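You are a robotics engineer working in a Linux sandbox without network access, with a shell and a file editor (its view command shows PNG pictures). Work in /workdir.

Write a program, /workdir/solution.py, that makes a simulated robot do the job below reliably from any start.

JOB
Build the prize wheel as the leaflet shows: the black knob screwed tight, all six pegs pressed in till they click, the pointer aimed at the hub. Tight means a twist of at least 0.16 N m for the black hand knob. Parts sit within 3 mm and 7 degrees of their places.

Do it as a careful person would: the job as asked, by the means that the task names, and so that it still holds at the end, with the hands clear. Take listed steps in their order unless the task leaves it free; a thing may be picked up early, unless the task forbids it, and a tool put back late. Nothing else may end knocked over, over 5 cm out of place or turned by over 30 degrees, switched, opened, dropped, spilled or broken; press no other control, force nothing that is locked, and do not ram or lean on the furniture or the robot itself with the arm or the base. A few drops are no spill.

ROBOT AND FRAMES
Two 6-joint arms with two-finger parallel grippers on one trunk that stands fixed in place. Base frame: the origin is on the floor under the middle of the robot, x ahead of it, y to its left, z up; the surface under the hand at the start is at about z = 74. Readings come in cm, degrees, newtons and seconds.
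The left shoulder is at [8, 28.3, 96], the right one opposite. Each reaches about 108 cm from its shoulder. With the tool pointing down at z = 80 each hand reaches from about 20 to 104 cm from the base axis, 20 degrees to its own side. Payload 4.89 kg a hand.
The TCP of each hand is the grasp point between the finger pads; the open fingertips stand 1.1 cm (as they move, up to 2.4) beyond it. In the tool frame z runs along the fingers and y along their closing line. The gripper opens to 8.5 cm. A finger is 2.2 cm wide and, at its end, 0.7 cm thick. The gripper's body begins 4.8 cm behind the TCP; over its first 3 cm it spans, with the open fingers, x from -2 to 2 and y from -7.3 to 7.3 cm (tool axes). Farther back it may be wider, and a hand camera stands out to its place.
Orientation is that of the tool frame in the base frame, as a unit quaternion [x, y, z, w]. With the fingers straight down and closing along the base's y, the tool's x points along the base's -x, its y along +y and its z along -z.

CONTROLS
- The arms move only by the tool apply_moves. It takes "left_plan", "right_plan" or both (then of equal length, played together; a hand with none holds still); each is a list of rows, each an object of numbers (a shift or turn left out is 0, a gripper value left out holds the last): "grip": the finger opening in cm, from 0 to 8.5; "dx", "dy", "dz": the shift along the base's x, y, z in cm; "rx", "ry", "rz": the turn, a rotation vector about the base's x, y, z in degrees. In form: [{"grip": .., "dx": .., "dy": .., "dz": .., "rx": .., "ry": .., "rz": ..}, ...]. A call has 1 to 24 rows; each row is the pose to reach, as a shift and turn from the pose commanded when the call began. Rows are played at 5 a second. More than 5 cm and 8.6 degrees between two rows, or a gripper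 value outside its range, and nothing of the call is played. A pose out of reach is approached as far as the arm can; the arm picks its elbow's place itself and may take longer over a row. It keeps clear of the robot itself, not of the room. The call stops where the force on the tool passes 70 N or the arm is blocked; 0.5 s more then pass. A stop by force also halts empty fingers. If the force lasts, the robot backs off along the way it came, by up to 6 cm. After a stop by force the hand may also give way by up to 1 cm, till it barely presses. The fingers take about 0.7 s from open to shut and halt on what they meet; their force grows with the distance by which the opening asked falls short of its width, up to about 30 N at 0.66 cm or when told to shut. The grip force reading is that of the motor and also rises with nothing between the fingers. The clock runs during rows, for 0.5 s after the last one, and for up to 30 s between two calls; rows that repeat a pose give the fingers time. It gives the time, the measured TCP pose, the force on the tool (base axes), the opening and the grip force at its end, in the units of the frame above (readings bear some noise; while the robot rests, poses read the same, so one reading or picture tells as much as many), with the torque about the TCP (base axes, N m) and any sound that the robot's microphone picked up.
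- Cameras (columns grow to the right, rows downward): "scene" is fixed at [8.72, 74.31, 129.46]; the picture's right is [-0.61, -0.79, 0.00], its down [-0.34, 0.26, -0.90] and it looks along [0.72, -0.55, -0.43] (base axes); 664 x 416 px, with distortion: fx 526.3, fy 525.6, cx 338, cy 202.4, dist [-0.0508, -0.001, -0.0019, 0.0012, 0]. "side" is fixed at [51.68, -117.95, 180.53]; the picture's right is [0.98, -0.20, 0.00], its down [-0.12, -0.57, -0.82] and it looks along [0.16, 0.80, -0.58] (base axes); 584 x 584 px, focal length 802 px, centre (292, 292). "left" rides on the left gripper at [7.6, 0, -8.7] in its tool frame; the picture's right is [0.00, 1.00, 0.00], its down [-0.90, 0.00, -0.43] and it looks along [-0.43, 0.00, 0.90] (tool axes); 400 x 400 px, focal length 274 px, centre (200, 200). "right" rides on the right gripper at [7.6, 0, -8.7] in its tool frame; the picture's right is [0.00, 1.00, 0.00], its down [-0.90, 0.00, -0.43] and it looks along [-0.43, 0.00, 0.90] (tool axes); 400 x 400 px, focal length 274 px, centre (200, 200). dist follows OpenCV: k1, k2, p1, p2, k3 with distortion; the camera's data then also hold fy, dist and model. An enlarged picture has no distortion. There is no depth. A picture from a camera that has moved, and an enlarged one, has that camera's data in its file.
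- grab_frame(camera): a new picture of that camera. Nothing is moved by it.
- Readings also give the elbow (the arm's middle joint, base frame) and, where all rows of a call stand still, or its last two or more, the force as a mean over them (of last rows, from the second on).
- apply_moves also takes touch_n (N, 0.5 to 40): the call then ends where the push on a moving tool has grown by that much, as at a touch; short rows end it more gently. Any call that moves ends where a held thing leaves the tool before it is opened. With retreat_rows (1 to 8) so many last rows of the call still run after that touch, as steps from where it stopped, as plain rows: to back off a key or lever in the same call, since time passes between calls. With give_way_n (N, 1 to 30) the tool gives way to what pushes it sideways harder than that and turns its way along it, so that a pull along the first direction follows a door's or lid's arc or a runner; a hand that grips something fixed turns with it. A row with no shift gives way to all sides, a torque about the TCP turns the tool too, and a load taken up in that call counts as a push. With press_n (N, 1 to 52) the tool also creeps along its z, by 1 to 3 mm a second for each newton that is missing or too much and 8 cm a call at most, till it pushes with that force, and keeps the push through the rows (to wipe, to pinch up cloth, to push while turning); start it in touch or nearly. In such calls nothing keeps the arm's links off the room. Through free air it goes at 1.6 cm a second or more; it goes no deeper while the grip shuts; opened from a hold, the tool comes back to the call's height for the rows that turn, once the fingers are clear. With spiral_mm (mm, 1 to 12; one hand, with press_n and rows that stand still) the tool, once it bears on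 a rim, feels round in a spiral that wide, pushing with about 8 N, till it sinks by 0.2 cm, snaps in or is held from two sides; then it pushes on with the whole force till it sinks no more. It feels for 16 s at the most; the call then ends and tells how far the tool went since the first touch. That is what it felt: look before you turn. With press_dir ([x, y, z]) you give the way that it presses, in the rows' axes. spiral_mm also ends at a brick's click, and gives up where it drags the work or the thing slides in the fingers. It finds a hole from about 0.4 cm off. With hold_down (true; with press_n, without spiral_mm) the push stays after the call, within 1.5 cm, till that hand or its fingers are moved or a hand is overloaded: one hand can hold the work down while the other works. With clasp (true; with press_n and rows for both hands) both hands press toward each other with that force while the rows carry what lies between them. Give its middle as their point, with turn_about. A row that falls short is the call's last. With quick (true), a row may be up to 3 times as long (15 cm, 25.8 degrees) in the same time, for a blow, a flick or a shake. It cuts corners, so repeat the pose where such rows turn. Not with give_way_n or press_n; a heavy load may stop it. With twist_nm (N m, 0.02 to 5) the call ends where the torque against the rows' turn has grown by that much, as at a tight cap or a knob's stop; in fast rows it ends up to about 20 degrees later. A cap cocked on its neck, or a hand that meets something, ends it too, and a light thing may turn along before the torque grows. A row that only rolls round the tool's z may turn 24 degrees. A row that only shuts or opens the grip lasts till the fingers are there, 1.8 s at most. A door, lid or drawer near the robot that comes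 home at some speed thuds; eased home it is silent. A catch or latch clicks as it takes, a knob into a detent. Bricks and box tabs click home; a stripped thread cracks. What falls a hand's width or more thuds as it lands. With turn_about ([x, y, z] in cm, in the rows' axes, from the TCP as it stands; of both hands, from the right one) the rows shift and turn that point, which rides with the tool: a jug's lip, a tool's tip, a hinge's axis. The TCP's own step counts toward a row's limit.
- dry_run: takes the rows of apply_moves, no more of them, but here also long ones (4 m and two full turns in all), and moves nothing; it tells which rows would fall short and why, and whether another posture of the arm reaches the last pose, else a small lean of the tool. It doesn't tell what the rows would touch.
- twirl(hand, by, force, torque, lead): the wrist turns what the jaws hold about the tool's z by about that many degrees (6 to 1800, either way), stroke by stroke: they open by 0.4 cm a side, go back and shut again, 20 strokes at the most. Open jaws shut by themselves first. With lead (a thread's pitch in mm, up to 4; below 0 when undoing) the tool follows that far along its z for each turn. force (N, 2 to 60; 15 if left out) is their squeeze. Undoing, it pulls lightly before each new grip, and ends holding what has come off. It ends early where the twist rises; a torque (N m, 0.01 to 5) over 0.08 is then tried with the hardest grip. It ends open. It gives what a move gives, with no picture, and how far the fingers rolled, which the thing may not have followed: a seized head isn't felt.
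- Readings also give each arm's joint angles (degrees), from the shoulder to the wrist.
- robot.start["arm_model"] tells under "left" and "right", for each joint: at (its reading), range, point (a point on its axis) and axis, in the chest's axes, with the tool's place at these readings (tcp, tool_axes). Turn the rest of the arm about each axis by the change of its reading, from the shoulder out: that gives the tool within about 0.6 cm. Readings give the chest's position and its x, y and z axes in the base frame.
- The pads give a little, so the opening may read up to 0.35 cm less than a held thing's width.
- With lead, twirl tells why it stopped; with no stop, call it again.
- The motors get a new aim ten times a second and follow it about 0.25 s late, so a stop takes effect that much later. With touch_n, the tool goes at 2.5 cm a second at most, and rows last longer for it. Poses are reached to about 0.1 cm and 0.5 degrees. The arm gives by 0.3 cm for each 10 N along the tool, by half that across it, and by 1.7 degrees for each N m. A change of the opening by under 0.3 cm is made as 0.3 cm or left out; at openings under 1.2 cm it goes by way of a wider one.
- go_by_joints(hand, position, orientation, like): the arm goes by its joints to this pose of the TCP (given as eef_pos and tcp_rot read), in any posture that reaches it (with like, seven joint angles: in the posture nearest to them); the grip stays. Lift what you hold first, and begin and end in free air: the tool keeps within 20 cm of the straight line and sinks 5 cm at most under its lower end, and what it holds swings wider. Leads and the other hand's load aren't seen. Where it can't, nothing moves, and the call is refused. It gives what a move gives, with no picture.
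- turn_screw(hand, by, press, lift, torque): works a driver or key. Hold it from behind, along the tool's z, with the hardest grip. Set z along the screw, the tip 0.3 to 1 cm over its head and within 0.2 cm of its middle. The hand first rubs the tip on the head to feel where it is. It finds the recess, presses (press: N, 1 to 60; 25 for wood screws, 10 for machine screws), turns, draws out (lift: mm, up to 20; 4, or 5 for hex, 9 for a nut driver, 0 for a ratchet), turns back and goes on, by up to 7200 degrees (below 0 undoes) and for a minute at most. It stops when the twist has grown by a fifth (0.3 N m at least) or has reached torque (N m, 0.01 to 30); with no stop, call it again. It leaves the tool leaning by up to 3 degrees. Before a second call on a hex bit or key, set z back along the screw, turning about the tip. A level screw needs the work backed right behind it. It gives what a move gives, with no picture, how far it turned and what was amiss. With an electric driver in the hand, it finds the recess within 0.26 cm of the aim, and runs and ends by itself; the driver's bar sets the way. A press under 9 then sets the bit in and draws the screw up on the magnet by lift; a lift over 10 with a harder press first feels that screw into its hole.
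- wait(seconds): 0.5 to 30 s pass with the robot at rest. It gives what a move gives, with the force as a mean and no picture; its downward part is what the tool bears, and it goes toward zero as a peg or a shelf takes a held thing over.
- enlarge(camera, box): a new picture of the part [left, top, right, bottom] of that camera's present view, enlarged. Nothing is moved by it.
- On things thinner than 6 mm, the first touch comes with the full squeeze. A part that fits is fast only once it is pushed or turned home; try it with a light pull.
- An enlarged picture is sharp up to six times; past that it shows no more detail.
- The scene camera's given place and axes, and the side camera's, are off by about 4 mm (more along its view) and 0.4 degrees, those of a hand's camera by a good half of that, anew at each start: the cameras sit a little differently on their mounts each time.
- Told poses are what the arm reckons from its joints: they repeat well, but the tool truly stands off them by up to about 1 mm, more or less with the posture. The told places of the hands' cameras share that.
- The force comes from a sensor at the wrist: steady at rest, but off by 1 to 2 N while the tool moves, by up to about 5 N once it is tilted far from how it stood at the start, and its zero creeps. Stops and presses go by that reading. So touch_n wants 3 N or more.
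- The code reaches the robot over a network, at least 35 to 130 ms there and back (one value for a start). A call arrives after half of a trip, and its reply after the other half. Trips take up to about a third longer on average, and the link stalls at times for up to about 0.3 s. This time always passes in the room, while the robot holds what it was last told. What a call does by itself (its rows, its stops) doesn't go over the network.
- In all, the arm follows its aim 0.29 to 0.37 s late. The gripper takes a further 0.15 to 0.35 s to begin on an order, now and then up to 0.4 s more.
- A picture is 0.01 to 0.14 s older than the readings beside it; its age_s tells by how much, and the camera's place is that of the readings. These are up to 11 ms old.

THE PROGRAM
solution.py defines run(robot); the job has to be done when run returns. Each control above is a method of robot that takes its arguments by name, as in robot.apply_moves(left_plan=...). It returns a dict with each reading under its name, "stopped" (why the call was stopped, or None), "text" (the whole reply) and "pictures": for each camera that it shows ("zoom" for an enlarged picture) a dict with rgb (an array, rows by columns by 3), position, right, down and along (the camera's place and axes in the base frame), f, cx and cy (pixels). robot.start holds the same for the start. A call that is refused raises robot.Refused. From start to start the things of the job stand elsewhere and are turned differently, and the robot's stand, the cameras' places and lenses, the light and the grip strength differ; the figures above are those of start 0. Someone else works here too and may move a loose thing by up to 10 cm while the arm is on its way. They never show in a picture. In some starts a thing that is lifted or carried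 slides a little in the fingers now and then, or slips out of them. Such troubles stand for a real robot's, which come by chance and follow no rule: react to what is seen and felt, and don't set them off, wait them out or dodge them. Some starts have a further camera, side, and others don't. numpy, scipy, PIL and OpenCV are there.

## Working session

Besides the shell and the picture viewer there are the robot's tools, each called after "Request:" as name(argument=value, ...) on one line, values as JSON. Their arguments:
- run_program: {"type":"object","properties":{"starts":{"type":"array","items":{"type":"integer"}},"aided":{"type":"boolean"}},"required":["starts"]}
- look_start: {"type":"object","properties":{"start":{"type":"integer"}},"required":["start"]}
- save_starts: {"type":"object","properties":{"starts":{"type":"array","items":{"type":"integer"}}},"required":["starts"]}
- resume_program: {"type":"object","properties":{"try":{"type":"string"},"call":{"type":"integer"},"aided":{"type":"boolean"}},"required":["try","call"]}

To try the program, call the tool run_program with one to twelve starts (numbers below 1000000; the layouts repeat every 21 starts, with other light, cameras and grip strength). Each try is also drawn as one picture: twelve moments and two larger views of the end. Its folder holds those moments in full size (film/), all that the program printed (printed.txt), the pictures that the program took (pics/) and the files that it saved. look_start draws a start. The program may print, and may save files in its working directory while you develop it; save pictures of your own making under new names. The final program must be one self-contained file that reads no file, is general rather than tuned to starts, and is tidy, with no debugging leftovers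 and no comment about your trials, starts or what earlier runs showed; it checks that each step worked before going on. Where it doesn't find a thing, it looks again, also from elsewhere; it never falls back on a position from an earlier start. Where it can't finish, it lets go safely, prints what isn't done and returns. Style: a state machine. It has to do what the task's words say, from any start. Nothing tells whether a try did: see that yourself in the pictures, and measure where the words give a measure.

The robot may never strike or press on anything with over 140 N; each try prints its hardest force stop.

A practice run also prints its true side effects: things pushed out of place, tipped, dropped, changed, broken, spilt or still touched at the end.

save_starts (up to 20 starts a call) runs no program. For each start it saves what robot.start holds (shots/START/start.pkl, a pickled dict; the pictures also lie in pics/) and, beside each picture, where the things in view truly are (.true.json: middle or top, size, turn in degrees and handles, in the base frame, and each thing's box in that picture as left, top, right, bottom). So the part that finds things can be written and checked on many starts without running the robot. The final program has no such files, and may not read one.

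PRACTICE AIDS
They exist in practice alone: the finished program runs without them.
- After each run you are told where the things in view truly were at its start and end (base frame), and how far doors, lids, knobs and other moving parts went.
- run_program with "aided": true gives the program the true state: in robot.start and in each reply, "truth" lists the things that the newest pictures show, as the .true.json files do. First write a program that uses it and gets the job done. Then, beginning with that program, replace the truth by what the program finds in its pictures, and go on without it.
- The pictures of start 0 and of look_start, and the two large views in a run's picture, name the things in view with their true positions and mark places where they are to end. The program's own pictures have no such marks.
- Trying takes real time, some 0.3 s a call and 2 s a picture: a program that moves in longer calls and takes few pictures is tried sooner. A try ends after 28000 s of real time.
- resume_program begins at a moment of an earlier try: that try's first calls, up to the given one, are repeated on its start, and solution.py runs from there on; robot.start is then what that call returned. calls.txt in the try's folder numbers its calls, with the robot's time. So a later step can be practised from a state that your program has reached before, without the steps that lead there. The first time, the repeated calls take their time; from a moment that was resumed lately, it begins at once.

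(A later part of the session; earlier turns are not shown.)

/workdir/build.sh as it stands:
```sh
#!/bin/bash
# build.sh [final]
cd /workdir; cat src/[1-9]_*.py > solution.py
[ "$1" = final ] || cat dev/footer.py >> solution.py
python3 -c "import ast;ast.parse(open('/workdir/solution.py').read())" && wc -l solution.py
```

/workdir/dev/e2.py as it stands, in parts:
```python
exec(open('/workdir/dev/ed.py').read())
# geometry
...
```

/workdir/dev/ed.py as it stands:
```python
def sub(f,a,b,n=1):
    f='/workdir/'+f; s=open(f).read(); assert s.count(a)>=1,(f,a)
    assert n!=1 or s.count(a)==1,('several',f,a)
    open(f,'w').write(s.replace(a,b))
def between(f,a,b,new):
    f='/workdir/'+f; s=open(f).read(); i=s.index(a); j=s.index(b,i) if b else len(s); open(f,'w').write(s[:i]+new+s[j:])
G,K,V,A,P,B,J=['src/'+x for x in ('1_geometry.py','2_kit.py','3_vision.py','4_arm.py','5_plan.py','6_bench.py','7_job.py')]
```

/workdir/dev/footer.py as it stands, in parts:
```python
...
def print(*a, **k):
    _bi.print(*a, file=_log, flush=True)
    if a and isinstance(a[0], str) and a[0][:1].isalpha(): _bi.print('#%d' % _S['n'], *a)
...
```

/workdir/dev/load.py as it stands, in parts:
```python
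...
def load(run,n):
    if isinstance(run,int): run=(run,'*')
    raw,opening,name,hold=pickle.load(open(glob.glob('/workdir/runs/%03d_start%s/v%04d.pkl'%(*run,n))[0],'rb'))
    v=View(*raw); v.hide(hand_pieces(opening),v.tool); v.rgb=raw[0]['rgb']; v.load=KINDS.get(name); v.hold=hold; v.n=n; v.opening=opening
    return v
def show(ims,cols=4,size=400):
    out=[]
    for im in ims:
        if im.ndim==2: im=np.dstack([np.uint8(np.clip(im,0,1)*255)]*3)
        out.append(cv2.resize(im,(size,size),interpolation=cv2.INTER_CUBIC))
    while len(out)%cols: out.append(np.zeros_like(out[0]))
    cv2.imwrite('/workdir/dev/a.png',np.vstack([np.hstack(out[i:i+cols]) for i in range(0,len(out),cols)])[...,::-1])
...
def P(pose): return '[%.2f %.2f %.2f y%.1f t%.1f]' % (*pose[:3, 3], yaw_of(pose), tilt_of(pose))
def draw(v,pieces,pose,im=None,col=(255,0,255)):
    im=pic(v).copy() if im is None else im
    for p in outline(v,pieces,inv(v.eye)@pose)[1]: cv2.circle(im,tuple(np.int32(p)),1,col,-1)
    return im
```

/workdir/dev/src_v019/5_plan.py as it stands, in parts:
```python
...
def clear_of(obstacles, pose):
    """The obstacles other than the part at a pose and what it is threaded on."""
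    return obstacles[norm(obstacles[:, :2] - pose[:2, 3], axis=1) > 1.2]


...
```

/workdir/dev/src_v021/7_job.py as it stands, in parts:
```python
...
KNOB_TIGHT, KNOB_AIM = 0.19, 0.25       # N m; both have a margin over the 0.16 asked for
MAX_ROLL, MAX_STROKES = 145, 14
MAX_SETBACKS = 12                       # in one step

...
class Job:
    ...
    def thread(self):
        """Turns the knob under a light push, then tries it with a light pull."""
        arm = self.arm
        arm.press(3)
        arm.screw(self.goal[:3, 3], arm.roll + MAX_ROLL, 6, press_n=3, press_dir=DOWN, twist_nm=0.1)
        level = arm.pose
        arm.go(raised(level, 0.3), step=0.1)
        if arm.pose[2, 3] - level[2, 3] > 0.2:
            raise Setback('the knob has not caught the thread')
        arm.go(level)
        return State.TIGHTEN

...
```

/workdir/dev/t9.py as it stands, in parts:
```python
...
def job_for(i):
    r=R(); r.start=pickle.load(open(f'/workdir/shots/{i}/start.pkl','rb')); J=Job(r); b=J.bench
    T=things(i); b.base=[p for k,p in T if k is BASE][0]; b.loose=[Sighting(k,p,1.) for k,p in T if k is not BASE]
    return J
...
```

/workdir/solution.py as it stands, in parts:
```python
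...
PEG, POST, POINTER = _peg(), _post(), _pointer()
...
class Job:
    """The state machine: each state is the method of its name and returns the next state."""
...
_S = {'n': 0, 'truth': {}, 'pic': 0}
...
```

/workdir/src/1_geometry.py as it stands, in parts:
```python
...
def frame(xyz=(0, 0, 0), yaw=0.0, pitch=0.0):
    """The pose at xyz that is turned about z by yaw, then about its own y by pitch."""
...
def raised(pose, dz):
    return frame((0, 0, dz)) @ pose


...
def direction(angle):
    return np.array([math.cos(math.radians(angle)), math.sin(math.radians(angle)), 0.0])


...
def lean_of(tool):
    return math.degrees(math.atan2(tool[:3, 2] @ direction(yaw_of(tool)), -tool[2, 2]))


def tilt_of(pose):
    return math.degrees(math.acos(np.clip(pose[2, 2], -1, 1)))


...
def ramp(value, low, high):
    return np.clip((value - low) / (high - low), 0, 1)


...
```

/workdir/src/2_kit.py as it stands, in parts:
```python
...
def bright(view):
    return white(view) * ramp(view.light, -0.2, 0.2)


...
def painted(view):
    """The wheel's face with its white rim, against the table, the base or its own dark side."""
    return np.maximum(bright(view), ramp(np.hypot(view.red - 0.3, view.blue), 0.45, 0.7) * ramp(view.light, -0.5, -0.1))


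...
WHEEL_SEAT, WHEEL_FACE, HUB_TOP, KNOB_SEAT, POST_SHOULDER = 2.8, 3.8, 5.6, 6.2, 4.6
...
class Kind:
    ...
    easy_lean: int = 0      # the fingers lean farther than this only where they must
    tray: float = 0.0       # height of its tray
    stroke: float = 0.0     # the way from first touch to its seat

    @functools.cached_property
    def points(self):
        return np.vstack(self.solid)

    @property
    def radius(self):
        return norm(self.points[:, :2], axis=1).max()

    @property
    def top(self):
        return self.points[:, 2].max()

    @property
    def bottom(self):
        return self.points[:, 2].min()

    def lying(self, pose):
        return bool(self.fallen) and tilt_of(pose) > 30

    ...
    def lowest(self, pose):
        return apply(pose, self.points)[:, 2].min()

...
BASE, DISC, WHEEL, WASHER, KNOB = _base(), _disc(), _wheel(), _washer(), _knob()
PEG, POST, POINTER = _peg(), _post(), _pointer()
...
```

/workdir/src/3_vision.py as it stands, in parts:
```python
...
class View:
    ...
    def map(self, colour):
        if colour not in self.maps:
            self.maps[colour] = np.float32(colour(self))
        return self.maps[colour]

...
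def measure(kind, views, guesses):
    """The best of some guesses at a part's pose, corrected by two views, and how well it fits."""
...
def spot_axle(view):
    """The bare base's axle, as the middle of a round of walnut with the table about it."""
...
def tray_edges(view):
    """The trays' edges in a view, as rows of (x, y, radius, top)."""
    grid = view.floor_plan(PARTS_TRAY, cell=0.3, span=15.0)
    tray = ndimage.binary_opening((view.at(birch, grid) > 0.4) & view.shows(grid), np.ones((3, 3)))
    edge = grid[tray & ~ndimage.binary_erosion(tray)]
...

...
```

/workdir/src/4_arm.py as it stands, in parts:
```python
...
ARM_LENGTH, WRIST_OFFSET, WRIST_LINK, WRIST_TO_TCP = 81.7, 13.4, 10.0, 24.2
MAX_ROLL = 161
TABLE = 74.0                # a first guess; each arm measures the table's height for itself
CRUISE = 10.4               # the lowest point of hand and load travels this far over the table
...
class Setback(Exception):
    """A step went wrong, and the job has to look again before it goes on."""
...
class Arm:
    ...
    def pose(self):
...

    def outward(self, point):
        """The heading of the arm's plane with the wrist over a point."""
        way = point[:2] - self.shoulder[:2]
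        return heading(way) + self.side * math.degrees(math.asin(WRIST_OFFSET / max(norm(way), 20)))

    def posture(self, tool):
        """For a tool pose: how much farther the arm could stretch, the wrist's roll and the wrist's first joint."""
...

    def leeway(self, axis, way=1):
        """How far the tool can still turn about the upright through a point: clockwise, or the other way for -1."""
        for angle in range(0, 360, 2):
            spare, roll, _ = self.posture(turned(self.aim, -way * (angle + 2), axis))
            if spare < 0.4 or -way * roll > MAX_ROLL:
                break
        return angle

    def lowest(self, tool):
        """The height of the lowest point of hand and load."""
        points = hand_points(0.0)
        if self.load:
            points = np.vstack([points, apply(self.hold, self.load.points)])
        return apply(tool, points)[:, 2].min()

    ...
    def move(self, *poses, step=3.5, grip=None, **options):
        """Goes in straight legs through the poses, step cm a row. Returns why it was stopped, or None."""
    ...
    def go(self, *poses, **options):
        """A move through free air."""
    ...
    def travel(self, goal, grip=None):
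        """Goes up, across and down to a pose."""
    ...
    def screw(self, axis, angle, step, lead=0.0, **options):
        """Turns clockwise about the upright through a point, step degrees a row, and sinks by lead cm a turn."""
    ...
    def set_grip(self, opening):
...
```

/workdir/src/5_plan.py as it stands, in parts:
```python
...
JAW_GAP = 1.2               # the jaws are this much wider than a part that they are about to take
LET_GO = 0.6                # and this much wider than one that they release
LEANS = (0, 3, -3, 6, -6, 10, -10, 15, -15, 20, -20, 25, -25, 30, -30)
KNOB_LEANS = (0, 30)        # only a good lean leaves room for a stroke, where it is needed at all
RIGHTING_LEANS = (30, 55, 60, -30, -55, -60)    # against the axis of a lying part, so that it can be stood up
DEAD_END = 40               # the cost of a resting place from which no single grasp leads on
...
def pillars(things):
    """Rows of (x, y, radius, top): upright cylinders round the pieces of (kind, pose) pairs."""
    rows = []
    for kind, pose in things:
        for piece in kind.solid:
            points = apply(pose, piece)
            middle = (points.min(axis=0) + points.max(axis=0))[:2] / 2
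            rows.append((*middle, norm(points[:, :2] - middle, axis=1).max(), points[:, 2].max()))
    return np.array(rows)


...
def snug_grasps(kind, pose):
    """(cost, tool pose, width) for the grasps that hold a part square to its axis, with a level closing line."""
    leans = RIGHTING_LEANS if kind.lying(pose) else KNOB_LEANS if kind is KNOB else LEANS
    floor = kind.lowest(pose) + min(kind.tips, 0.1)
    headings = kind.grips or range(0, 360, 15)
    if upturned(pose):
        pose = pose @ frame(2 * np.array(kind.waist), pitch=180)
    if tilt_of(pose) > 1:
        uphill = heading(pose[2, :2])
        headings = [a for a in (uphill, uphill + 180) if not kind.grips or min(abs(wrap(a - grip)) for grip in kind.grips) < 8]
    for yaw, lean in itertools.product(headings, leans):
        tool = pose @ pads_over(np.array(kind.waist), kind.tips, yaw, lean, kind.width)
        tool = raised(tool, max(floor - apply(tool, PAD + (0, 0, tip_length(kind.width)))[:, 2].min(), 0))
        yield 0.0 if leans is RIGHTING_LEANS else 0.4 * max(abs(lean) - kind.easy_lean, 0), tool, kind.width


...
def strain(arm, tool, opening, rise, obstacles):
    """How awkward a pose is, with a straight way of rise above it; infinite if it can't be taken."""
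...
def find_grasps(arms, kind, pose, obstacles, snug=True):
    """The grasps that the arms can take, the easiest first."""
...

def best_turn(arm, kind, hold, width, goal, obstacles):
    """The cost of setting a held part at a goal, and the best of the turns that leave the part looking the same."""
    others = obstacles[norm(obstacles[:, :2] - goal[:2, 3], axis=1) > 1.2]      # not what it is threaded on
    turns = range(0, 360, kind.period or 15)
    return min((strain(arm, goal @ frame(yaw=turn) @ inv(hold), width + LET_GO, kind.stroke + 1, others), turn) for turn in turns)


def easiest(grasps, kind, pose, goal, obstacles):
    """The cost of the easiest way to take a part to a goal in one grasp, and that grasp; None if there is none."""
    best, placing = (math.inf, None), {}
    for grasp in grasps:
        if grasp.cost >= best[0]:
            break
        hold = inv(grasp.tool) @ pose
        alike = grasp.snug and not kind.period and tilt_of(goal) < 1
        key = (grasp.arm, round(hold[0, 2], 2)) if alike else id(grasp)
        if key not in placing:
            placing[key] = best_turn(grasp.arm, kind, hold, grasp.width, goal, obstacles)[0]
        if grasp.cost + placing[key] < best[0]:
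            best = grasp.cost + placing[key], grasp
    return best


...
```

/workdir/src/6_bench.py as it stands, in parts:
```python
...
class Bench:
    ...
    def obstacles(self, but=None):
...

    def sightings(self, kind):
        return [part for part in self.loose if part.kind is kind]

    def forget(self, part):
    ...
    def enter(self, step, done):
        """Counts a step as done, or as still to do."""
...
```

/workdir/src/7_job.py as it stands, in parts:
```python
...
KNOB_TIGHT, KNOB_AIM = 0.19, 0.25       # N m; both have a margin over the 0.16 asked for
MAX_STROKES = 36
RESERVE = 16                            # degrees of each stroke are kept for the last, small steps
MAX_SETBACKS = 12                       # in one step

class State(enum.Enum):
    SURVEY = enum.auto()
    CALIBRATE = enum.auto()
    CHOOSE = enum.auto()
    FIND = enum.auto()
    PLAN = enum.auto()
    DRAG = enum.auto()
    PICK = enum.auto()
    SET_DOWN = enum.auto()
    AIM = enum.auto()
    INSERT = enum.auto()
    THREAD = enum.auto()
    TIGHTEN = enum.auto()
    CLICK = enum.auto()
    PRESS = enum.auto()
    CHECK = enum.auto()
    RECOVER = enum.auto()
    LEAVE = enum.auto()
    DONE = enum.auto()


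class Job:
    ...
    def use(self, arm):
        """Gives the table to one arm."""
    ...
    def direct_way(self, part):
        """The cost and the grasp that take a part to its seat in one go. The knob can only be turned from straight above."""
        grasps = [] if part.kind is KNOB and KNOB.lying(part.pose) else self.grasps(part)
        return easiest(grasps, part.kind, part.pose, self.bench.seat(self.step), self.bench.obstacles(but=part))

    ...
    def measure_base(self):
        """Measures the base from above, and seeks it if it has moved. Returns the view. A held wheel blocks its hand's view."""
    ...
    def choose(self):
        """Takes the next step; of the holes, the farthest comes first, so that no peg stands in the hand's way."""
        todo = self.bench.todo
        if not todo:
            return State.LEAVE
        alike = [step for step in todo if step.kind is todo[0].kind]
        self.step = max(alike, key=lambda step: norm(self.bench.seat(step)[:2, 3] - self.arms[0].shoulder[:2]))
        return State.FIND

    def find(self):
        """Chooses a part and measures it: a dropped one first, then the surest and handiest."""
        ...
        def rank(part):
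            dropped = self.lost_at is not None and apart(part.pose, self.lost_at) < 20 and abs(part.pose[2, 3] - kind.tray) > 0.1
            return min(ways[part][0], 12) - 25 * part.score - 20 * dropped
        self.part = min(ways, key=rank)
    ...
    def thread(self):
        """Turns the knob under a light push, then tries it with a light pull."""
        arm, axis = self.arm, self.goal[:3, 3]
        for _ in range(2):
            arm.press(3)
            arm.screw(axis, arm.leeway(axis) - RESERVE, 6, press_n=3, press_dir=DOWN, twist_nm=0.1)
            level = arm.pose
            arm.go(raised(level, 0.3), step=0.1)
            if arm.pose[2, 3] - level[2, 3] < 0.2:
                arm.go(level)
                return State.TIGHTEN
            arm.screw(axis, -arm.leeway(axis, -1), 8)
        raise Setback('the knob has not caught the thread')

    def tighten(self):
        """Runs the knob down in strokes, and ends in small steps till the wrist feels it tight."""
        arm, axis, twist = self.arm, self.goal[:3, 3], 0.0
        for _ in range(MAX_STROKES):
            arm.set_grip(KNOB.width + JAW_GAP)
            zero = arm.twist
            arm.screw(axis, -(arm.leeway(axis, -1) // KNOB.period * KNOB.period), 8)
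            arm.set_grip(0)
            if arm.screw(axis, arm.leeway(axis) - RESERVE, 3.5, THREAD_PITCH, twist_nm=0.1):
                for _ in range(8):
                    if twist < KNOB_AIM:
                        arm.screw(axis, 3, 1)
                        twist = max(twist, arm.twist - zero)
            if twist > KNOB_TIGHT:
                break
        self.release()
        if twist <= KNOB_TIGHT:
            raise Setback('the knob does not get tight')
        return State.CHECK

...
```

```bash
cd /workdir; for s in 35:264 32:489 29:310 29:453; do echo "== $s"; grep -B6 "   #${s#*:} " runs/024_start${s%:*}/log.txt | cut -c1-200; done; sed -n '/== find wheel/,/== recover/p' runs/024_start21/log.txt | grep -v "   #" | head -20 | cut -c1-200; sed -n '/== survey/,/== calibrate/p' runs/024_start21/log.txt | grep -v "   #" | grep -v peg | head
```

```text
== 35:264
   #258 t629 r  [82.15 4.80 10.14 y-72.0 l29.8] F[7.2 3.4 7.1] T[0.04, 0.14, 0.11] o3.52  ['right hand out of reach, approached as far as the arm can: row 5 (row 5: joint 3 at its end (1 is at the sho
   #259 t631 r  [81.94 4.69 10.18 y-74.2 l29.4] F[5.5 3.  5.7] T[0.01, 0.17, 0.1] o3.52  ['right hand out of reach, approached as far as the arm can: row 4 (row 4: joint 3 at its end (1 is at the shou
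   #260 t632 r  [81.66 4.52 10.18 y-76.1 l29.3] F[7.5 3.  8.6] T[-0.12, 0.21, 0.09] o3.52  ['right hand out of reach, approached as far as the arm can: row 4 (row 4: joint 3 at its end (1 is at the sh
   #261 t634 r  [81.38 4.34 10.19 y-78.1 l29.1] F[7.7 1.5 8.7] T[-0.07, 0.16, 0.11] o3.52  ['right hand out of reach, approached as far as the arm can: row 4 (row 4: joint 3 at its end (1 is at the sh
   #262 t636 r  [81.35 4.29 10.19 y-78.2 l29.0] F[0.  0.1 0.2] T[0.02, 0.0, 0.02] o4.67  
   #263 t641 r  [86.01 3.65 9.70 y41.6 l29.1] F[0.  0.5 1.1] T[-0.12, 0.04, -0.06] o4.67  
   #264 t643 r  [86.01 3.66 9.70 y41.6 l29.1] F[-0.1  0.3  0.8] T[-0.07, 0.02, -0.06] o0.00  
== 32:489
   #483 t930 l  [93.35 30.70 10.48 y-41.7 l31.6] F[ 0.9 -0.1 -1.2] T[-0.02, -0.02, -0.01] o3.52  
   #484 t931 l  [93.39 30.75 10.48 y-44.4 l31.6] F[ 0.1 -0.2 -1.8] T[-0.03, -0.16, 0.04] o3.52  
   #485 t933 l  [93.39 30.75 10.48 y-44.4 l31.6] F[-0.5 -0.6 -1.9] T[-0.05, -0.18, 0.0] o4.64  
   #486 t937 l  [93.98 28.35 10.38 y75.2 l31.6] F[ 0.7  1.5 -0.6] T[-0.23, 0.11, -0.02] o4.64  
   #487 t938 l  [94.03 28.32 10.54 y75.7 l31.6] F[2.7 0.8 2. ] T[-0.18, 0.16, -0.05] o3.48  
   #488 t942 l {'twist_nm': 0.1} [92.83 28.97 10.81 y26.2 l31.8] F[-0.8 -1.5  3. ] T[0.1, 0.07, -0.11] o3.12 STOP stopped in row 15 (left hand): the torque grew by the amount asked; the commanded pose
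   #489 t944 l  [92.79 29.04 10.85 y23.5 l31.8] F[-0.5  0.7  3.7] T[-0.02, 0.07, -0.06] o3.08  
== 29:310
   #304 t573 l  [95.94 28.36 10.83 y-14.2 l32.7] F[ 2.4 -2.7  0.5] T[-0.36, 0.1, -0.01] o3.29  
   #305 t575 l  [95.87 28.40 10.85 y-17.0 l32.5] F[ 3.5 -2.5  0. ] T[-0.27, 0.09, 0.04] o3.29  
   #306 t577 l  [95.86 28.37 10.85 y-20.3 l32.5] F[ 2.3 -3.   0.3] T[-0.17, 0.08, 0.02] o3.29  
   #307 t578 l  [95.78 28.40 10.80 y-23.2 l32.5] F[ 2.  -2.7  0.8] T[-0.11, 0.12, 0.04] o3.29  
   #308 t580 l  [95.79 28.50 10.84 y-23.3 l32.3] F[1.1 0.  0.4] T[-0.06, 0.16, -0.03] o4.65  
   #309 t582 l  [96.71 28.58 10.86 y37.0 l32.5] F[ 1.3  3.9 -0.2] T[-0.09, -0.05, -0.16] o4.65  
   #310 t584 l  [96.75 28.59 11.18 y37.0 l32.7] F[2.6 4.4 5.1] T[-0.07, -0.13, -0.1] o0.00  
== 29:453
   #447 t848 l  [95.02 26.96 10.67 y6.7 l32.0] F[ 2.6 -1.8  0.2] T[-0.22, 0.13, -0.05] o3.29  
   #448 t850 l  [95.02 26.93 10.67 y3.5 l32.1] F[ 2.2 -1.7  0.9] T[-0.17, 0.17, -0.03] o3.29  
   #449 t852 l  [94.98 27.02 10.67 y0.7 l32.2] F[ 0.4 -2.   0.1] T[-0.16, 0.04, -0.02] o3.29  
   #450 t854 l  [94.93 27.01 10.66 y-2.7 l32.2] F[ 2.9 -2.4  0.4] T[-0.16, 0.12, -0.03] o3.29  
   #451 t855 l  [94.93 27.00 10.66 y-2.7 l32.2] F[0.9 0.5 0.3] T[-0.14, 0.14, -0.05] o4.60  
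   #452 t858 l  [95.74 27.48 10.73 y57.7 l32.2] F[0.2 4.6 0. ] T[-0.01, -0.03, -0.17] o4.65  
   #453 t860 l  [95.83 27.52 10.98 y57.7 l32.3] F[2.5 6.3 4.9] T[-0.16, -0.02, -0.1] o0.00  
== find wheel  cpu 7
      measure v65 wheel 2 guesses -> [85.71 54.46 -0.45 y4.3 t0.0] q0.71
   chose [85.58 53.90 0.00 y2.6 t0.0] 0.52 of []
== find wheel  cpu 8
find: the wheel is nowhere to be seen
== recover wheel  cpu 17
== find wheel  cpu 18
      measure v108 wheel 2 guesses -> [85.41 54.39 0.00 y4.2 t0.0] q0.95
   chose [85.41 54.39 0.00 y4.2 t0.0] 1.00 of ['85,54,0.0:1.00']
== plan wheel  cpu 21
   grasp left [85.41 54.39 3.47 y19.2 l-0.0] 1.4 True False
== pick wheel  cpu 21
      fit v114 painted q0.97 [ 0.   -0.01  0.    0.   -0.    0.03]
        -> [85.41 54.38 0.00 y4.2 t0.0]
== aim wheel  cpu 21
      fit v121 off_cloth q1.00 [-0.01 -0.   -0.   -0.    0.   -0.  ]
        -> [86.93 20.17 0.00 y-108.0 t0.0]
      HOLD v123 wheel true offset [ 0.07 -0.04  0.01] yaw -108.0 tilt 0 
== insert wheel  cpu 21
      gap 0.00
== survey   cpu 1
   base [86.31 20.65 0.00 y0.0 t0.0]
    disc [66.52 35.01 0.00 y0.0 t0.0] 0.91
    wheel [85.58 53.90 0.00 y2.6 t0.0] 0.52
    washer [88.36 -11.52 2.05 y0.0 t0.0] 0.80
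    post [87.50 -11.85 2.05 y50.0 t0.0] 0.66
    pointer [88.38 -6.54 2.05 y0.0 t0.0] 0.82
    knob [68.51 11.92 0.00 y20.0 t0.0] 0.88
    post [88.34 -1.43 2.05 y80.0 t0.0] 0.84
== calibrate   cpu 4
```

```bash
cd /workdir; for s in 21 32 34 35 38; do echo == $s; grep -A1 "measure v" runs/024_start$s/log.txt | grep -v "^--" | paste - - | grep "of \[\]\|chose [^o]* 0\.[0-9]* of" | sed 's/  */ /g' | cut -c1-200; done; cat > /tmp/v.py <<'EOF'
exec(open('/workdir/dev/load.py').read())
ims=[]
for n in (65,67):
    v=load((24,21),n); ims+= [draw(v,WHEEL.solid,frame((85.71,54.46,-.45),4.3)),v.map(painted)]
show(ims,4,400)
EOF
python3 /tmp/v.py
```

```text
== 21
 measure v65 wheel 2 guesses -> [85.71 54.46 -0.45 y4.3 t0.0] q0.71	 chose [85.58 53.90 0.00 y2.6 t0.0] 0.52 of []
 measure v133 washer 2 guesses -> [68.90 72.70 -0.40 y0.9 t14.2] q0.49	 chose [67.75 73.29 0.00 y0.0 t0.0] 0.66 of ['88,-11,2.0:0.85', '68,68,0.0:0.64', '69,73,0.0:0.60']
 measure v138 washer 2 guesses -> [68.89 67.17 -0.34 y0.8 t14.2] q0.51	 chose [67.79 67.60 0.00 y0.0 t0.0] 0.64 of ['88,-11,2.0:0.85', '69,73,0.0:0.62']
 measure v143 washer 1 guesses -> [68.82 72.71 -0.34 y1.0 t17.2] q0.50	 chose [68.84 72.71 0.00 y0.0 t0.0] 0.62 of ['88,-11,2.0:0.85']
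 measure v383 post 1 guesses -> [85.39 54.99 0.00 y30.3 t0.0] q0.00	 chose [84.60 54.44 2.05 y30.0 t0.0] 0.88 of ['88,-1,2.0:0.86', '88,-12,2.0:0.87']
 measure v389 post 1 guesses -> [88.93 -11.09 -0.35 y80.0 t0.0] q0.00	 chose [88.17 -11.66 2.05 y80.0 t0.0] 0.87 of ['88,-1,2.0:0.88']
== 32
 measure v66 wheel 2 guesses -> [91.22 52.07 -0.48 y-27.9 t0.0] q0.71	 chose [90.35 52.01 0.00 y-28.2 t0.0] 0.44 of []
 measure v130 washer 2 guesses -> [73.83 67.23 -0.25 y1.7 t19.4] q0.54	 chose [72.68 67.75 0.00 y0.0 t0.0] 0.64 of ['94,-11,2.0:0.77', '74,73,0.0:0.60', '74,67,0.0:0.60']
 measure v135 washer 2 guesses -> [73.78 72.75 -0.28 y1.5 t19.4] q0.50	 chose [73.80 72.82 0.00 y0.0 t0.0] 0.60 of ['94,-11,2.0:0.77', '74,67,0.0:0.64']
 measure v140 washer 1 guesses -> [73.77 67.28 -0.33 y1.2 t20.4] q0.55	 chose [73.81 66.86 0.00 y0.0 t0.0] 0.64 of ['94,-11,2.0:0.77']
 measure v711 post 1 guesses -> [90.96 52.18 0.00 y80.3 t0.0] q0.00	 chose [90.42 51.58 2.05 y80.0 t0.0] 0.88 of ['93,-12,2.0:0.80', '88,30,5.2:0.59', '94,-1,2.0:0.86', '88,29,4.8:0.52']
== 34
 measure v81 washer 2 guesses -> [73.89 62.16 -0.26 y1.4 t20.0] q0.55	 chose [73.36 62.32 0.00 y0.0 t0.0] 0.58 of ['94,-16,2.0:0.73', '74,68,0.0:0.61']
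 measure v86 washer 2 guesses -> [73.86 67.69 -0.32 y1.4 t19.4] q0.52	 chose [73.83 67.72 0.00 y0.0 t0.0] 0.61 of ['94,-16,2.0:0.73']
== 35
 measure v107 knob 1 guesses -> [89.15 -37.89 -2.74 y-38.0 t0.0] q0.03	 chose [86.95 -38.78 -0.00 y0.0 t0.0] 0.58 of []
 measure v118 knob 1 guesses -> [88.37 -38.47 4.65 y137.7 t180.0] q0.04	 chose [88.23 -39.18 2.60 y20.0 t180.0] 0.50 of []
== 38
 measure v86 washer 2 guesses -> [73.87 57.18 -0.33 y0.9 t16.8] q0.50	 chose [73.78 57.72 0.00 y0.0 t0.0] 0.57 of ['94,-21,2.1:0.77', '74,63,0.0:0.61']
 measure v91 washer 2 guesses -> [73.87 62.73 -0.36 y0.8 t16.0] q0.48	 chose [73.81 62.74 0.00 y0.0 t0.0] 0.61 of ['94,-21,2.1:0.77']
```

View /workdir/dev/a.png

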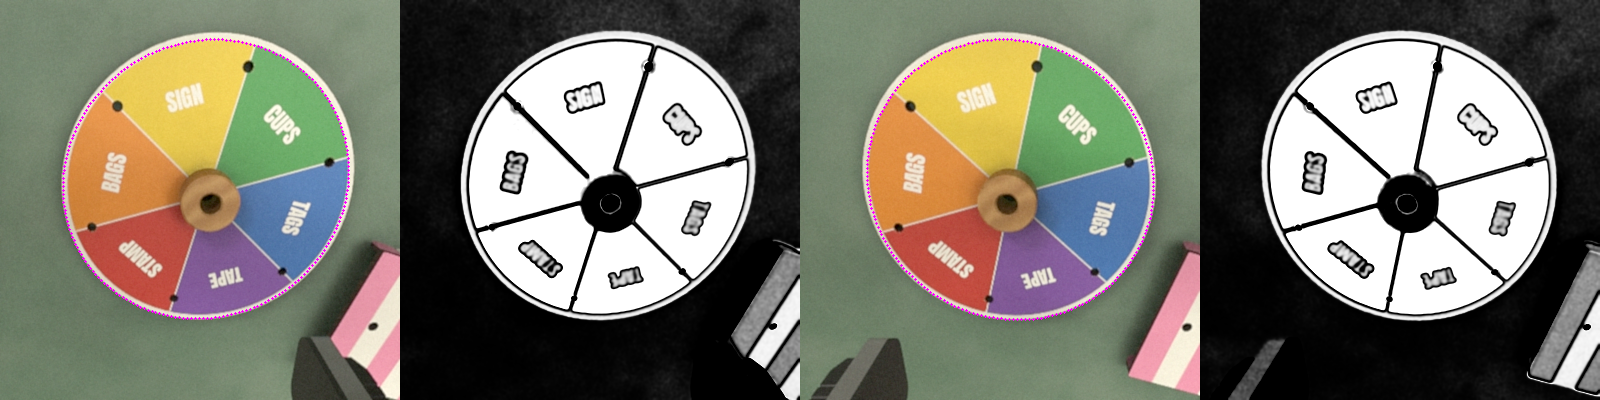

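```bash
cd /workdir; cat > /tmp/e.py <<'EOF'
exec(open('/workdir/dev/ed.py').read())
sub(K,"""    return np.maximum(bright(view), ramp(np.hypot(view.red - 0.3, view.blue), 0.45, 0.7) * ramp(view.light, -0.5, -0.1))
""","""    face = np.maximum(bright(view), ramp(np.hypot(view.red - 0.3, view.blue), 0.45, 0.7) * ramp(view.light, -0.5, -0.1))
    return cv2.morphologyEx(face, cv2.MORPH_CLOSE, cv2.getStructuringElement(cv2.MORPH_ELLIPSE, (7, 7)))
""")
sub(J,"return min(ways[part][0], 12) - 25 * part.score - 20 * dropped","return min(ways[part][0], 12) * (kind is PEG) - 25 * part.score - 20 * dropped")
# back to vertical strokes
between(A,"    def leeway(self","    def lowest(self, tool):","")
sub(A,"MAX_ROLL = 161\n","")
sub(A,"    def outward(self, point):","""    @property
    def roll(self):
        return self.posture(self.aim)[1]

    def outward(self, point):""")
sub(J,"MAX_STROKES = 36\nRESERVE = 16                            # degrees of each stroke are kept for the last, small steps\n","MAX_ROLL, MAX_STROKES = 145, 14\n")
sub(J,"arm.leeway(axis) - RESERVE","arm.roll + MAX_ROLL",0)
sub(J,"arm.screw(axis, -arm.leeway(axis, -1), 8)","arm.screw(axis, arm.roll - MAX_ROLL, 8)")
sub(J,"-(arm.leeway(axis, -1) // KNOB.period * KNOB.period)","-KNOB.period * ((MAX_ROLL + 15 - arm.roll) // KNOB.period)")
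sub(P,"KNOB_LEANS = (0, 30)        # only a good lean leaves room for a stroke, where it is needed at all\n","")
sub(P,"else KNOB_LEANS if kind is KNOB else LEANS","else LEANS")
between(P,"def best_turn(","def easiest(",'''def clear_of(point, obstacles):
    """The obstacles without those that stand on a point, as what a part is threaded on does."""
    return obstacles[norm(obstacles[:, :2] - point[:2], axis=1) > 1.2]


def placing_strain(arm, kind, tool, width, goal, obstacles):
    """How awkward it is to set a part at a goal with the tool in a pose. The knob is screwed on from straight above."""
    if kind is KNOB and goal[2, 3] > HUB_TOP and tilt_of(tool) < 178:
        return math.inf
    return strain(arm, tool, width + LET_GO, kind.stroke + 1, clear_of(goal[:, 3], obstacles))


def placeable(arms, kind, seat, obstacles):
    """Whether any grasp at all can bring a part to a seat."""
    return any(placing_strain(arm, kind, tool, width, seat, obstacles) < math.inf
               for _, tool, width in snug_grasps(kind, seat) for arm in arms)


def best_turn(arm, kind, hold, width, goal, obstacles):
    """The cost of setting a held part at a goal, and the best of the turns that leave the part looking the same."""
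    return min((placing_strain(arm, kind, goal @ frame(yaw=turn) @ inv(hold), width, goal, obstacles), turn)
               for turn in range(0, 360, kind.period or 15))


''')
sub(J,'''        """The cost and the grasp that take a part to its seat in one go. The knob can only be turned from straight above."""
        grasps = [] if part.kind is KNOB and KNOB.lying(part.pose) else self.grasps(part)
        return easiest(grasps, part.kind''','''        """The cost and the grasp that take a part to its seat in one go."""
        return easiest(self.grasps(part), part.kind''')
sub(B,"""    def sightings(self, kind):""",'''    def workable(self, arms, shift):
        """Whether the hands could do all steps that are left if the base were shifted."""
        things = [(BASE, frame(shift) @ self.base)]
        for step in self.built + self.todo:
            seat = frame(shift) @ self.seat(step)
            if step in self.todo and not placeable(arms, step.kind, seat, pillars(things)):
                return False
            things.append((step.kind, seat))
        return True

    def way_into_reach(self, arms):
        """The shortest clear shift of the base that brings it well into reach; None if there is none."""
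        base = pillars([(BASE, self.base)])
        others = np.vstack([pillars((part.kind, part.pose) for part in self.loose if part.score > 0.72), self.trays])
        others = clear_of_base = others[(norm(others[:, None, :2] - base[:, :2], axis=2) > base[:, 2]).all(axis=1)]

        def cost(shift):
            room = norm(others[:, None, :2] - base[:, :2] - shift[:2], axis=2) - others[:, 2:3] - base[:, 2]
            return norm(shift) + 10 * max(0.5 - room.min(initial=1.0), 0)
        shifts = sorted((length * direction(a) for length in range(3, 14) for a in range(90, 271, 15)), key=cost)
        return next((shift for shift in shifts if all(self.workable(arms, shift * k) for k in (1, 1 - 2 / norm(shift)))), None)

    def sightings(self, kind):''')
sub(B,"others = clear_of_base = others","others = others")
sub(P,"    return np.array(rows)\n","    return np.reshape(rows, (-1, 4))\n")
sub(J,"    FIND = enum.auto()\n","    PULL = enum.auto()\n    FIND = enum.auto()\n")
sub(J,"""        return State.FIND

    def find(self):""",'''        return State.FIND if placeable(self.arms, self.step.kind, self.bench.seat(self.step), self.bench.obstacles()) else State.PULL

    def pull(self):
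        """Draws a base that stands too far off into reach, by the knob or else the wheel's hub."""
        bench = self.bench
        bench.trays = tray_edges(self.measure_base())
        handle = next((step for step in reversed(bench.built) if step.kind in (WHEEL, KNOB)), None)
        grasps = handle and find_grasps(self.arms, handle.kind, bench.seat(handle), clear_of(bench.base[:, 3], bench.obstacles()))
        shift = bench.way_into_reach(self.arms) if grasps else None
        if shift is not None:
            grasp = grasps[0]
            arm = self.use(grasp.arm)
            arm.travel(raised(grasp.tool, handle.kind.top), grip=grasp.width + JAW_GAP)
            arm.go(grasp.tool, step=0.5, touch_n=8)
            arm.set_grip(0)
            arm.move(frame(shift) @ arm.aim, step=0.3, touch_n=18)
            arm.set_grip(grasp.width + JAW_GAP)
        raise Setback(f'the seat of the {self.step.kind.name} was out of reach')

    def find(self):''')
EOF
python3 /tmp/e.py; cat > dev/t27.py <<'EOF'
exec(open('/workdir/dev/t9.py').read().split("if __name__")[0])
for i,dx,dy in ((8,7,6),(11,7,0),(17,4,0),(17,7,0),(14,7,0),(9,9,0),(3,7,-3)):
    J=job_for(i); b=J.bench; b.base=frame((dx,dy,0))@b.base; o=[]
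    while b.todo:
        t0=time.time(); s=J.choose(); k=J.step.kind
        if s is State.PULL:
            handle = next((step for step in reversed(b.built) if step.kind in (WHEEL, KNOB)), None)
            g=handle and find_grasps(J.arms, handle.kind, b.seat(handle), clear_of(b.base[:, 3], b.obstacles()))
            sh=b.way_into_reach(J.arms); o.append('%s: %s lean %s %.1fs'%(k.name,sh,g and round(lean_of(g[0].tool)),time.time()-t0))
            if sh is None or not g: break
            b.base=frame(sh)@b.base; b.wheel=frame(sh)@b.wheel; continue
        b.forget(b.sightings(k)[0]); b.enter(J.step,True)
    print(i,dx,dy,o)
EOF
python3 dev/t27.py; python3 - <<'EOF'
exec(open('/workdir/dev/load.py').read())
for run,n,g in (((24,21),65,frame((85.58,53.9,0),2.6)),((24,32),66,frame((90.35,52.01,0),-28.2))):
    vs=[load(run,n),load(run,n+2)]; p,q=measure(WHEEL,vs,[g]); print(P(p),q)
EOF
```

```text
8 7 6 ['knob: [-1.5  2.6  0. ] lean 6 0.3s']
11 7 0 ['knob: [-4.83  1.29  0.  ] lean 10 1.3s']
17 4 0 ['knob: [-2.83  2.83  0.  ] lean 6 0.7s']
17 7 0 ['knob: [-7.  0.  0.] lean 15 1.4s']
14 7 0 ['knob: [-2.83  2.83  0.  ] lean 6 0.7s']
9 9 0 ['knob: [-7.79  4.5   0.  ] lean 15 1.8s']
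3 7 -3 ['knob: [-5.66  5.66  0.  ] lean 15 1.4s']
[85.41 54.37 0.00 y4.2 t0.0] 0.9792788
[90.91 51.98 0.00 y-27.6 t0.0] 0.9738372
```

```bash
cd /workdir; ./build.sh; cat >> solution.py <<'EOF'
_choose = Job.choose
def choose(self):
    s = _choose(self)
    if s is State.FIND and self.step.kind is POST and not _S.get('pulled') and self.bench.base[1, 3] > 18:
        _S['pulled'] = True; self.bench.way_into_reach = lambda arms: np.array([-7., 0, 0]); print('FORCED pull'); return State.PULL
    return s
Job.choose = choose
EOF
```

```text
1787 solution.py
```

Request:
run_program(starts=[29,32,33,37], aided=true)

```text
start 29: the program ran to its end; ended at 939 s after 446 calls; force stops 0; side effects: none; picture: runs/025_start29/film.png
truly, at the start (base frame, cm): walnut wheel base middle [89.5, 21.3, 77.6], turned -80.0 degrees; white bearing disc middle [71.4, 18.0, 74.4], turned 125.0 degrees; rainbow wheel middle [84.5, 49.1, 75.4], turned 56.0 degrees; thick brass washer middle [93.1, -14.3, 76.3], turned 127.0 degrees; square pointer post middle [93.5, -1.3, 77.3], turned -90.0 degrees; red pointer middle [93.5, -5.6, 76.6], turned -3.0 degrees; white wheel peg middle [76.2, -3.4, 76.2], turned -90.0 degrees; white wheel peg middle [80.8, -3.4, 76.2], turned -90.0 degrees; white wheel peg middle [76.2, -8.0, 76.2], turned -90.0 degrees; white wheel peg middle [80.8, -8.0, 76.2], turned -90.0 degrees; white wheel peg middle [76.2, -12.6, 76.2], turned -90.0 degrees; white wheel peg middle [80.8, -12.6, 76.2], turned -90.0 degrees; black hand knob middle [84.2, 2.4, 75.3], turned 13.0 degrees
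truly, at the end (base frame, cm): walnut wheel base middle [81.9, 21.5, 77.6], turned -99.0 degrees; white bearing disc middle [82.2, 23.3, 76.4], turned 116.0 degrees; rainbow wheel middle [82.2, 23.3, 78.2], turned -99.0 degrees; thick brass washer middle [82.2, 23.4, 79.8], turned 133.0 degrees; square pointer post middle [80.4, 12.3, 77.2], turned -9.0 degrees; red pointer middle [80.4, 12.7, 79.1], turned -99.0 degrees; white wheel peg middle [87.9, 18.7, 78.4], turned -70.0 degrees; white wheel peg middle [81.0, 16.0, 78.4], turned -55.0 degrees; white wheel peg middle [75.3, 20.7, 78.4], turned -70.0 degrees; white wheel peg middle [83.4, 30.6, 78.4], turned -68.0 degrees; white wheel peg middle [89.1, 26.0, 78.5], turned 144.0 degrees; white wheel peg middle [76.4, 28.0, 78.4], turned -54.0 degrees; black hand knob middle [82.2, 23.3, 81.5], turned -46.0 degrees
#251 aim: the peg slipped out of the fingers
#297 aim: the peg slipped out of the fingers
#386 FORCED pull
#394 pull: the seat of the post was out of reach
#446 the prize wheel is built

start 32: the program ran to its end; ended at 781 s after 377 calls; force stops 0; side effects: none; picture: runs/025_start32/film.png
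truly, at the start (base frame, cm): walnut wheel base middle [90.3, 20.7, 77.6], turned -95.0 degrees; white bearing disc middle [71.7, 25.0, 74.4], turned -13.0 degrees; rainbow wheel middle [91.0, 51.9, 75.4], turned -28.0 degrees; thick brass washer middle [93.5, -11.5, 76.3], turned -90.0 degrees; square pointer post middle [93.5, -1.3, 77.3], turned -90.0 degrees; red pointer middle [93.1, -6.9, 76.6], turned 4.0 degrees; white wheel peg middle [76.2, -3.4, 76.2], turned -90.0 degrees; white wheel peg middle [80.8, -3.4, 76.2], turned -90.0 degrees; white wheel peg middle [76.2, -8.0, 76.2], turned -90.0 degrees; white wheel peg middle [80.8, -8.0, 76.2], turned -90.0 degrees; white wheel peg middle [76.2, -12.6, 76.2], turned -90.0 degrees; white wheel peg middle [80.8, -12.6, 76.2], turned -90.0 degrees; black hand knob middle [69.0, 4.4, 75.3], turned -15.0 degrees
truly, at the end (base frame, cm): walnut wheel base middle [82.7, 21.0, 77.6], turned -111.0 degrees; white bearing disc middle [83.3, 22.7, 76.4], turned -33.0 degrees; rainbow wheel middle [83.3, 22.7, 78.2], turned -112.0 degrees; thick brass washer middle [83.3, 22.7, 79.8], turned -67.0 degrees; square pointer post middle [79.4, 12.2, 77.2], turned -21.0 degrees; red pointer middle [79.5, 12.5, 79.1], turned -111.0 degrees; white wheel peg middle [80.5, 15.9, 78.4], turned -83.0 degrees; white wheel peg middle [90.7, 23.7, 78.4], turned -82.0 degrees; white wheel peg middle [86.1, 29.6, 78.4], turned -52.0 degrees; white wheel peg middle [78.8, 28.6, 78.4], turned -67.0 degrees; white wheel peg middle [87.9, 16.9, 78.4], turned -56.0 degrees; white wheel peg middle [76.0, 21.7, 78.4], turned -68.0 degrees; black hand knob middle [83.4, 22.7, 81.5], turned 33.0 degrees; gold ball finial middle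 [73.5, 67.0, 75.1], turned -90.0 degrees
#316 FORCED pull
#324 pull: the seat of the post was out of reach
#377 the prize wheel is built

start 33: the program ran to its end; ended at 820 s after 375 calls; force stops 0; side effects: none; picture: runs/025_start33/film.png
truly, at the start (base frame, cm): walnut wheel base middle [86.3, 19.0, 77.6], turned -83.0 degrees; white bearing disc middle [69.2, 18.9, 74.4], turned -126.0 degrees; rainbow wheel middle [85.6, 51.1, 75.4], turned -43.0 degrees; thick brass washer middle [88.5, -11.5, 76.3], turned -90.0 degrees; square pointer post middle [88.5, -1.3, 77.3], turned -90.0 degrees; red pointer middle [88.0, -6.9, 76.6], turned 1.0 degrees; white wheel peg middle [71.2, -3.4, 76.2], turned -90.0 degrees; white wheel peg middle [75.8, -3.4, 76.2], turned -90.0 degrees; white wheel peg middle [71.2, -8.0, 76.2], turned -90.0 degrees; white wheel peg middle [75.8, -8.0, 76.2], turned -90.0 degrees; white wheel peg middle [71.2, -12.6, 76.2], turned -90.0 degrees; white wheel peg middle [75.8, -12.6, 76.2], turned -90.0 degrees; black hand knob middle [70.9, 10.3, 75.3], turned -14.0 degrees
truly, at the end (base frame, cm): walnut wheel base middle [79.3, 19.0, 77.6], turned -86.0 degrees; white bearing disc middle [79.1, 20.8, 76.4], turned -122.0 degrees; rainbow wheel middle [79.2, 20.9, 78.2], turned -85.0 degrees; thick brass washer middle [79.2, 20.9, 79.8], turned -40.0 degrees; square pointer post middle [79.8, 9.7, 77.2], turned 4.0 degrees; red pointer middle [79.8, 10.1, 79.1], turned -86.0 degrees; white wheel peg middle [79.7, 13.5, 78.4], turned -56.0 degrees; white wheel peg middle [85.2, 25.1, 78.4], turned -55.0 degrees; white wheel peg middle [72.5, 24.0, 78.5], turned -55.0 degrees; white wheel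 peg middle [73.1, 16.7, 78.4], turned -72.0 degrees; white wheel peg middle [85.8, 17.7, 78.4], turned -72.0 degrees; white wheel peg middle [78.6, 28.2, 78.4], turned -54.0 degrees; black hand knob middle [79.1, 20.9, 81.5], turned -14.0 degrees; gold ball finial middle [68.5, 67.0, 75.1], turned -90.0 degrees; gold ball finial middle [68.5, 72.5, 75.1], turned -90.0 degrees
#316 FORCED pull
#324 pull: the seat of the post was out of reach
#375 the prize wheel is built

start 37: the program ran to its end; ended at 784 s after 371 calls; force stops 0; side effects: none; picture: runs/025_start37/film.png
truly, at the start (base frame, cm): walnut wheel base middle [88.8, 17.6, 77.6], turned -94.0 degrees; white bearing disc middle [67.1, 29.2, 74.4], turned -144.0 degrees; rainbow wheel middle [88.9, 45.4, 75.4], turned 171.0 degrees; thick brass washer middle [87.9, -11.2, 76.3], turned 6.0 degrees; square pointer post middle [88.5, -1.3, 77.3], turned -90.0 degrees; red pointer middle [88.1, -6.5, 76.6], turned 0.0 degrees; white wheel peg middle [71.2, -3.4, 76.2], turned -90.0 degrees; white wheel peg middle [75.8, -3.4, 76.2], turned -90.0 degrees; white wheel peg middle [71.2, -8.0, 76.2], turned -90.0 degrees; white wheel peg middle [75.8, -8.0, 76.2], turned -90.0 degrees; white wheel peg middle [71.2, -12.6, 76.2], turned -90.0 degrees; white wheel peg middle [75.8, -12.6, 76.2], turned -90.0 degrees; black hand knob middle [73.8, 20.9, 75.3], turned 32.0 degrees
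truly, at the end (base frame, cm): walnut wheel base middle [81.7, 17.5, 77.6], turned -94.0 degrees; white bearing disc middle [81.8, 19.4, 76.4], turned -148.0 degrees; rainbow wheel middle [81.8, 19.4, 78.2], turned -94.0 degrees; thick brass washer middle [81.8, 19.4, 79.8], turned 47.0 degrees; square pointer post middle [81.1, 8.3, 77.2], turned -4.0 degrees; red pointer middle [81.1, 8.6, 79.1], turned -94.0 degrees; white wheel peg middle [82.4, 26.8, 78.5], turned -49.0 degrees; white wheel peg middle [81.3, 12.0, 78.4], turned -50.0 degrees; white wheel peg middle [75.2, 16.2, 78.5], turned -64.0 degrees; white wheel peg middle [75.8, 23.6, 78.4], turned -64.0 degrees; white wheel peg middle [88.0, 15.3, 78.4], turned -80.0 degrees; white wheel peg middle [88.5, 22.6, 78.4], turned -64.0 degrees; black hand knob middle [81.9, 19.4, 81.5], turned 34.0 degrees; gold ball finial middle [68.5, 67.0, 75.1], turned -90.0 degrees; gold ball finial middle [68.5, 72.5, 75.1], turned -90.0 degrees
#312 FORCED pull
#320 pull: the seat of the post was out of reach
#371 the prize wheel is built
```

```bash
cd /workdir; for r in 024_start29 025_start29; do grep "   #" runs/$r/log.txt | head -26 | cut -c1-100 | awk '{printf "%s %s %s %s %s %s %s %s| ", $1,$3,$4,$5,$6,$7,$8,$9} NR%3==0{print ""}'; echo; done; cat > /tmp/v.py <<'EOF'
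exec(open('/workdir/dev/load.py').read())
for run in ((24,29),(24,32),(19,11)):
  o=[]
  for f in sorted(glob.glob('/workdir/runs/%03d_start%d/v*.pkl'%run)):
    n=int(f[-8:-4])
    if n>45: break
    v=load(run,n)
    if v.focal<300: o.append((n,[(p[:2,3].round(1).tolist(),round(float(s),2)) for p,s in spot_axle(v)]))
  print(run,o)
EOF
python3 /tmp/v.py
```

```text
#1 r [43.98 -45.99 25.96 y-26.6 l0.0] F[| #2 l [75.03 35.99 22.96 y6.3 l-0.3] F[-1.| #4 l [44.06 45.98 26.00 y26.6 l-0.2] F[0.6| 
#5 r [75.98 -17.94 22.98 y8.1 l-0.3] F[0.2| #7 r [43.96 -45.97 26.00 y-26.5 l0.1] F[0.6| #8 l [77.99 7.94 23.04 y-15.5 l0.1] F[0.| 
#10 l [43.96 45.97 26.04 y26.3 l0.2] F[-0.5| #11 r [76.26 -12.66 18.70 y12.4 l0.3] F[| #13 r [76.26 -12.69 18.70 y12.4 l0.3] F[| 
#15 r [80.84 -10.61 11.69 y77.5 l-0.3] F[-0.1| #17 r [69.82 -14.51 13.19 y42.5 l24.8] F[| #19 r [82.60 -18.91 12.95 y-17.3 l-15.1] F[-0.7| 
#21 r [81.27 -12.60 11.67 y-52.5 l-0.1] F[| #23 r [76.30 -12.65 8.70 y12.3 l0.1] F[| #25 r [43.99 -45.96 25.96 y-26.5 l0.0] F[| 
#26 l [71.48 18.40 16.48 y-8.7 l-0.2] F[-0.7| #28 l [71.55 18.24 16.49 y-8.6 l-0.1] F[-0.4| #30 l [76.56 18.48 9.44 y56.3 l0.1] F[-1.2| 
#32 l [64.86 18.78 11.00 y21.4 l25.0] F[1.1| #34 l [75.18 10.13 10.74 y-38.9 l-15.0] F[-1.2| #36 l [76.24 16.46 9.54 y-73.9 l0.2] F[-0.3| 
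#38 l [71.54 18.17 6.54 y-8.8 l0.2] F[-0.1| #40 l [89.18 21.56 22.01 y-4.9 l0.2] F[-0.3| #43 l [94.45 26.47 21.96 y-1.4 l5.0] F[| 
#45 l [71.00 14.74 13.81 y-8.8 l-0.0] F[-0.1| #47 l [72.07 21.67 13.79 y-8.8 l0.0] F[-0.5| 
#1 r [43.99 -45.97 26.03 y-26.3 l0.1] F[1.2| #2 l [74.95 36.01 23.03 y6.3 l0.1] F[-0.6| #4 l [44.00 45.94 26.03 y26.5 l0.0] F[| 
#5 r [76.03 -18.00 22.99 y8.3 l-0.0] F[| #7 r [44.02 -45.95 26.01 y-26.5 l0.1] F[| #8 l [78.00 7.97 22.98 y-15.4 l-0.0] F[-0.3| 
#10 l [44.04 45.94 26.01 y26.5 l-0.0] F[| #11 r [76.34 -12.69 18.69 y12.4 l0.1] F[| #13 r [76.33 -12.70 18.70 y12.4 l0.1] F[| 
#15 r [80.83 -10.61 11.68 y77.6 l0.1] F[| #17 r [69.86 -14.54 13.20 y42.5 l24.9] F[| #19 r [82.64 -18.88 12.99 y-17.6 l-15.0] F[0.1| 
#21 r [81.28 -12.68 11.70 y-52.2 l0.0] F[| #23 r [76.25 -12.66 8.74 y12.5 l0.1] F[1.1| #25 r [43.94 -46.01 25.98 y-26.3 l-0.2] F[| 
#26 l [71.54 18.42 16.49 y-8.3 l-0.2] F[-0.4| #28 l [71.53 18.20 16.50 y-8.8 l-0.2] F[-0.6| #30 l [76.56 18.42 9.54 y55.9 l0.1] F[-0.8| 
#32 l [64.91 18.79 11.02 y21.2 l24.9] F[| #34 l [75.15 10.07 10.78 y-39.0 l-15.1] F[-0.8| #36 l [76.25 16.37 9.49 y-73.7 l-0.1] F[-0.2| 
#38 l [71.54 18.18 6.44 y-8.9 l0.2] F[| #40 l [89.36 21.42 22.04 y-4.9 l-0.2] F[-0.7| #42 l [71.00 14.69 13.81 y-8.9 l0.3] F[-0.1| 
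#44 l [72.02 21.63 13.79 y-8.9 l0.2] F[-0.1| #47 l [71.45 18.03 5.17 y-14.8 l0.1] F[-0.1| 
(24, 29) [(3, [([88.6, 23.9], 0.62)]), (6, []), (9, [([89.2, 21.0], 0.55)]), (41, [([96.2, 28.9], 0.81)]), (42, [([96.2, 28.9], 0.81)]), (44, [([96.2, 28.9], 0.88)])]
(24, 32) [(3, [([89.5, 23.2], 0.59)]), (6, []), (9, [([89.4, 20.2], 0.54)]), (41, [([94.3, 29.6], 0.82)]), (42, [([94.3, 29.6], 0.82)]), (44, [([94.2, 29.8], 0.87)])]
(19, 11) [(3, [([90.0, 23.2], 0.59)]), (6, []), (9, [([89.5, 20.3], 0.54)]), (41, [([90.3, 28.4], 0.87)])]
```

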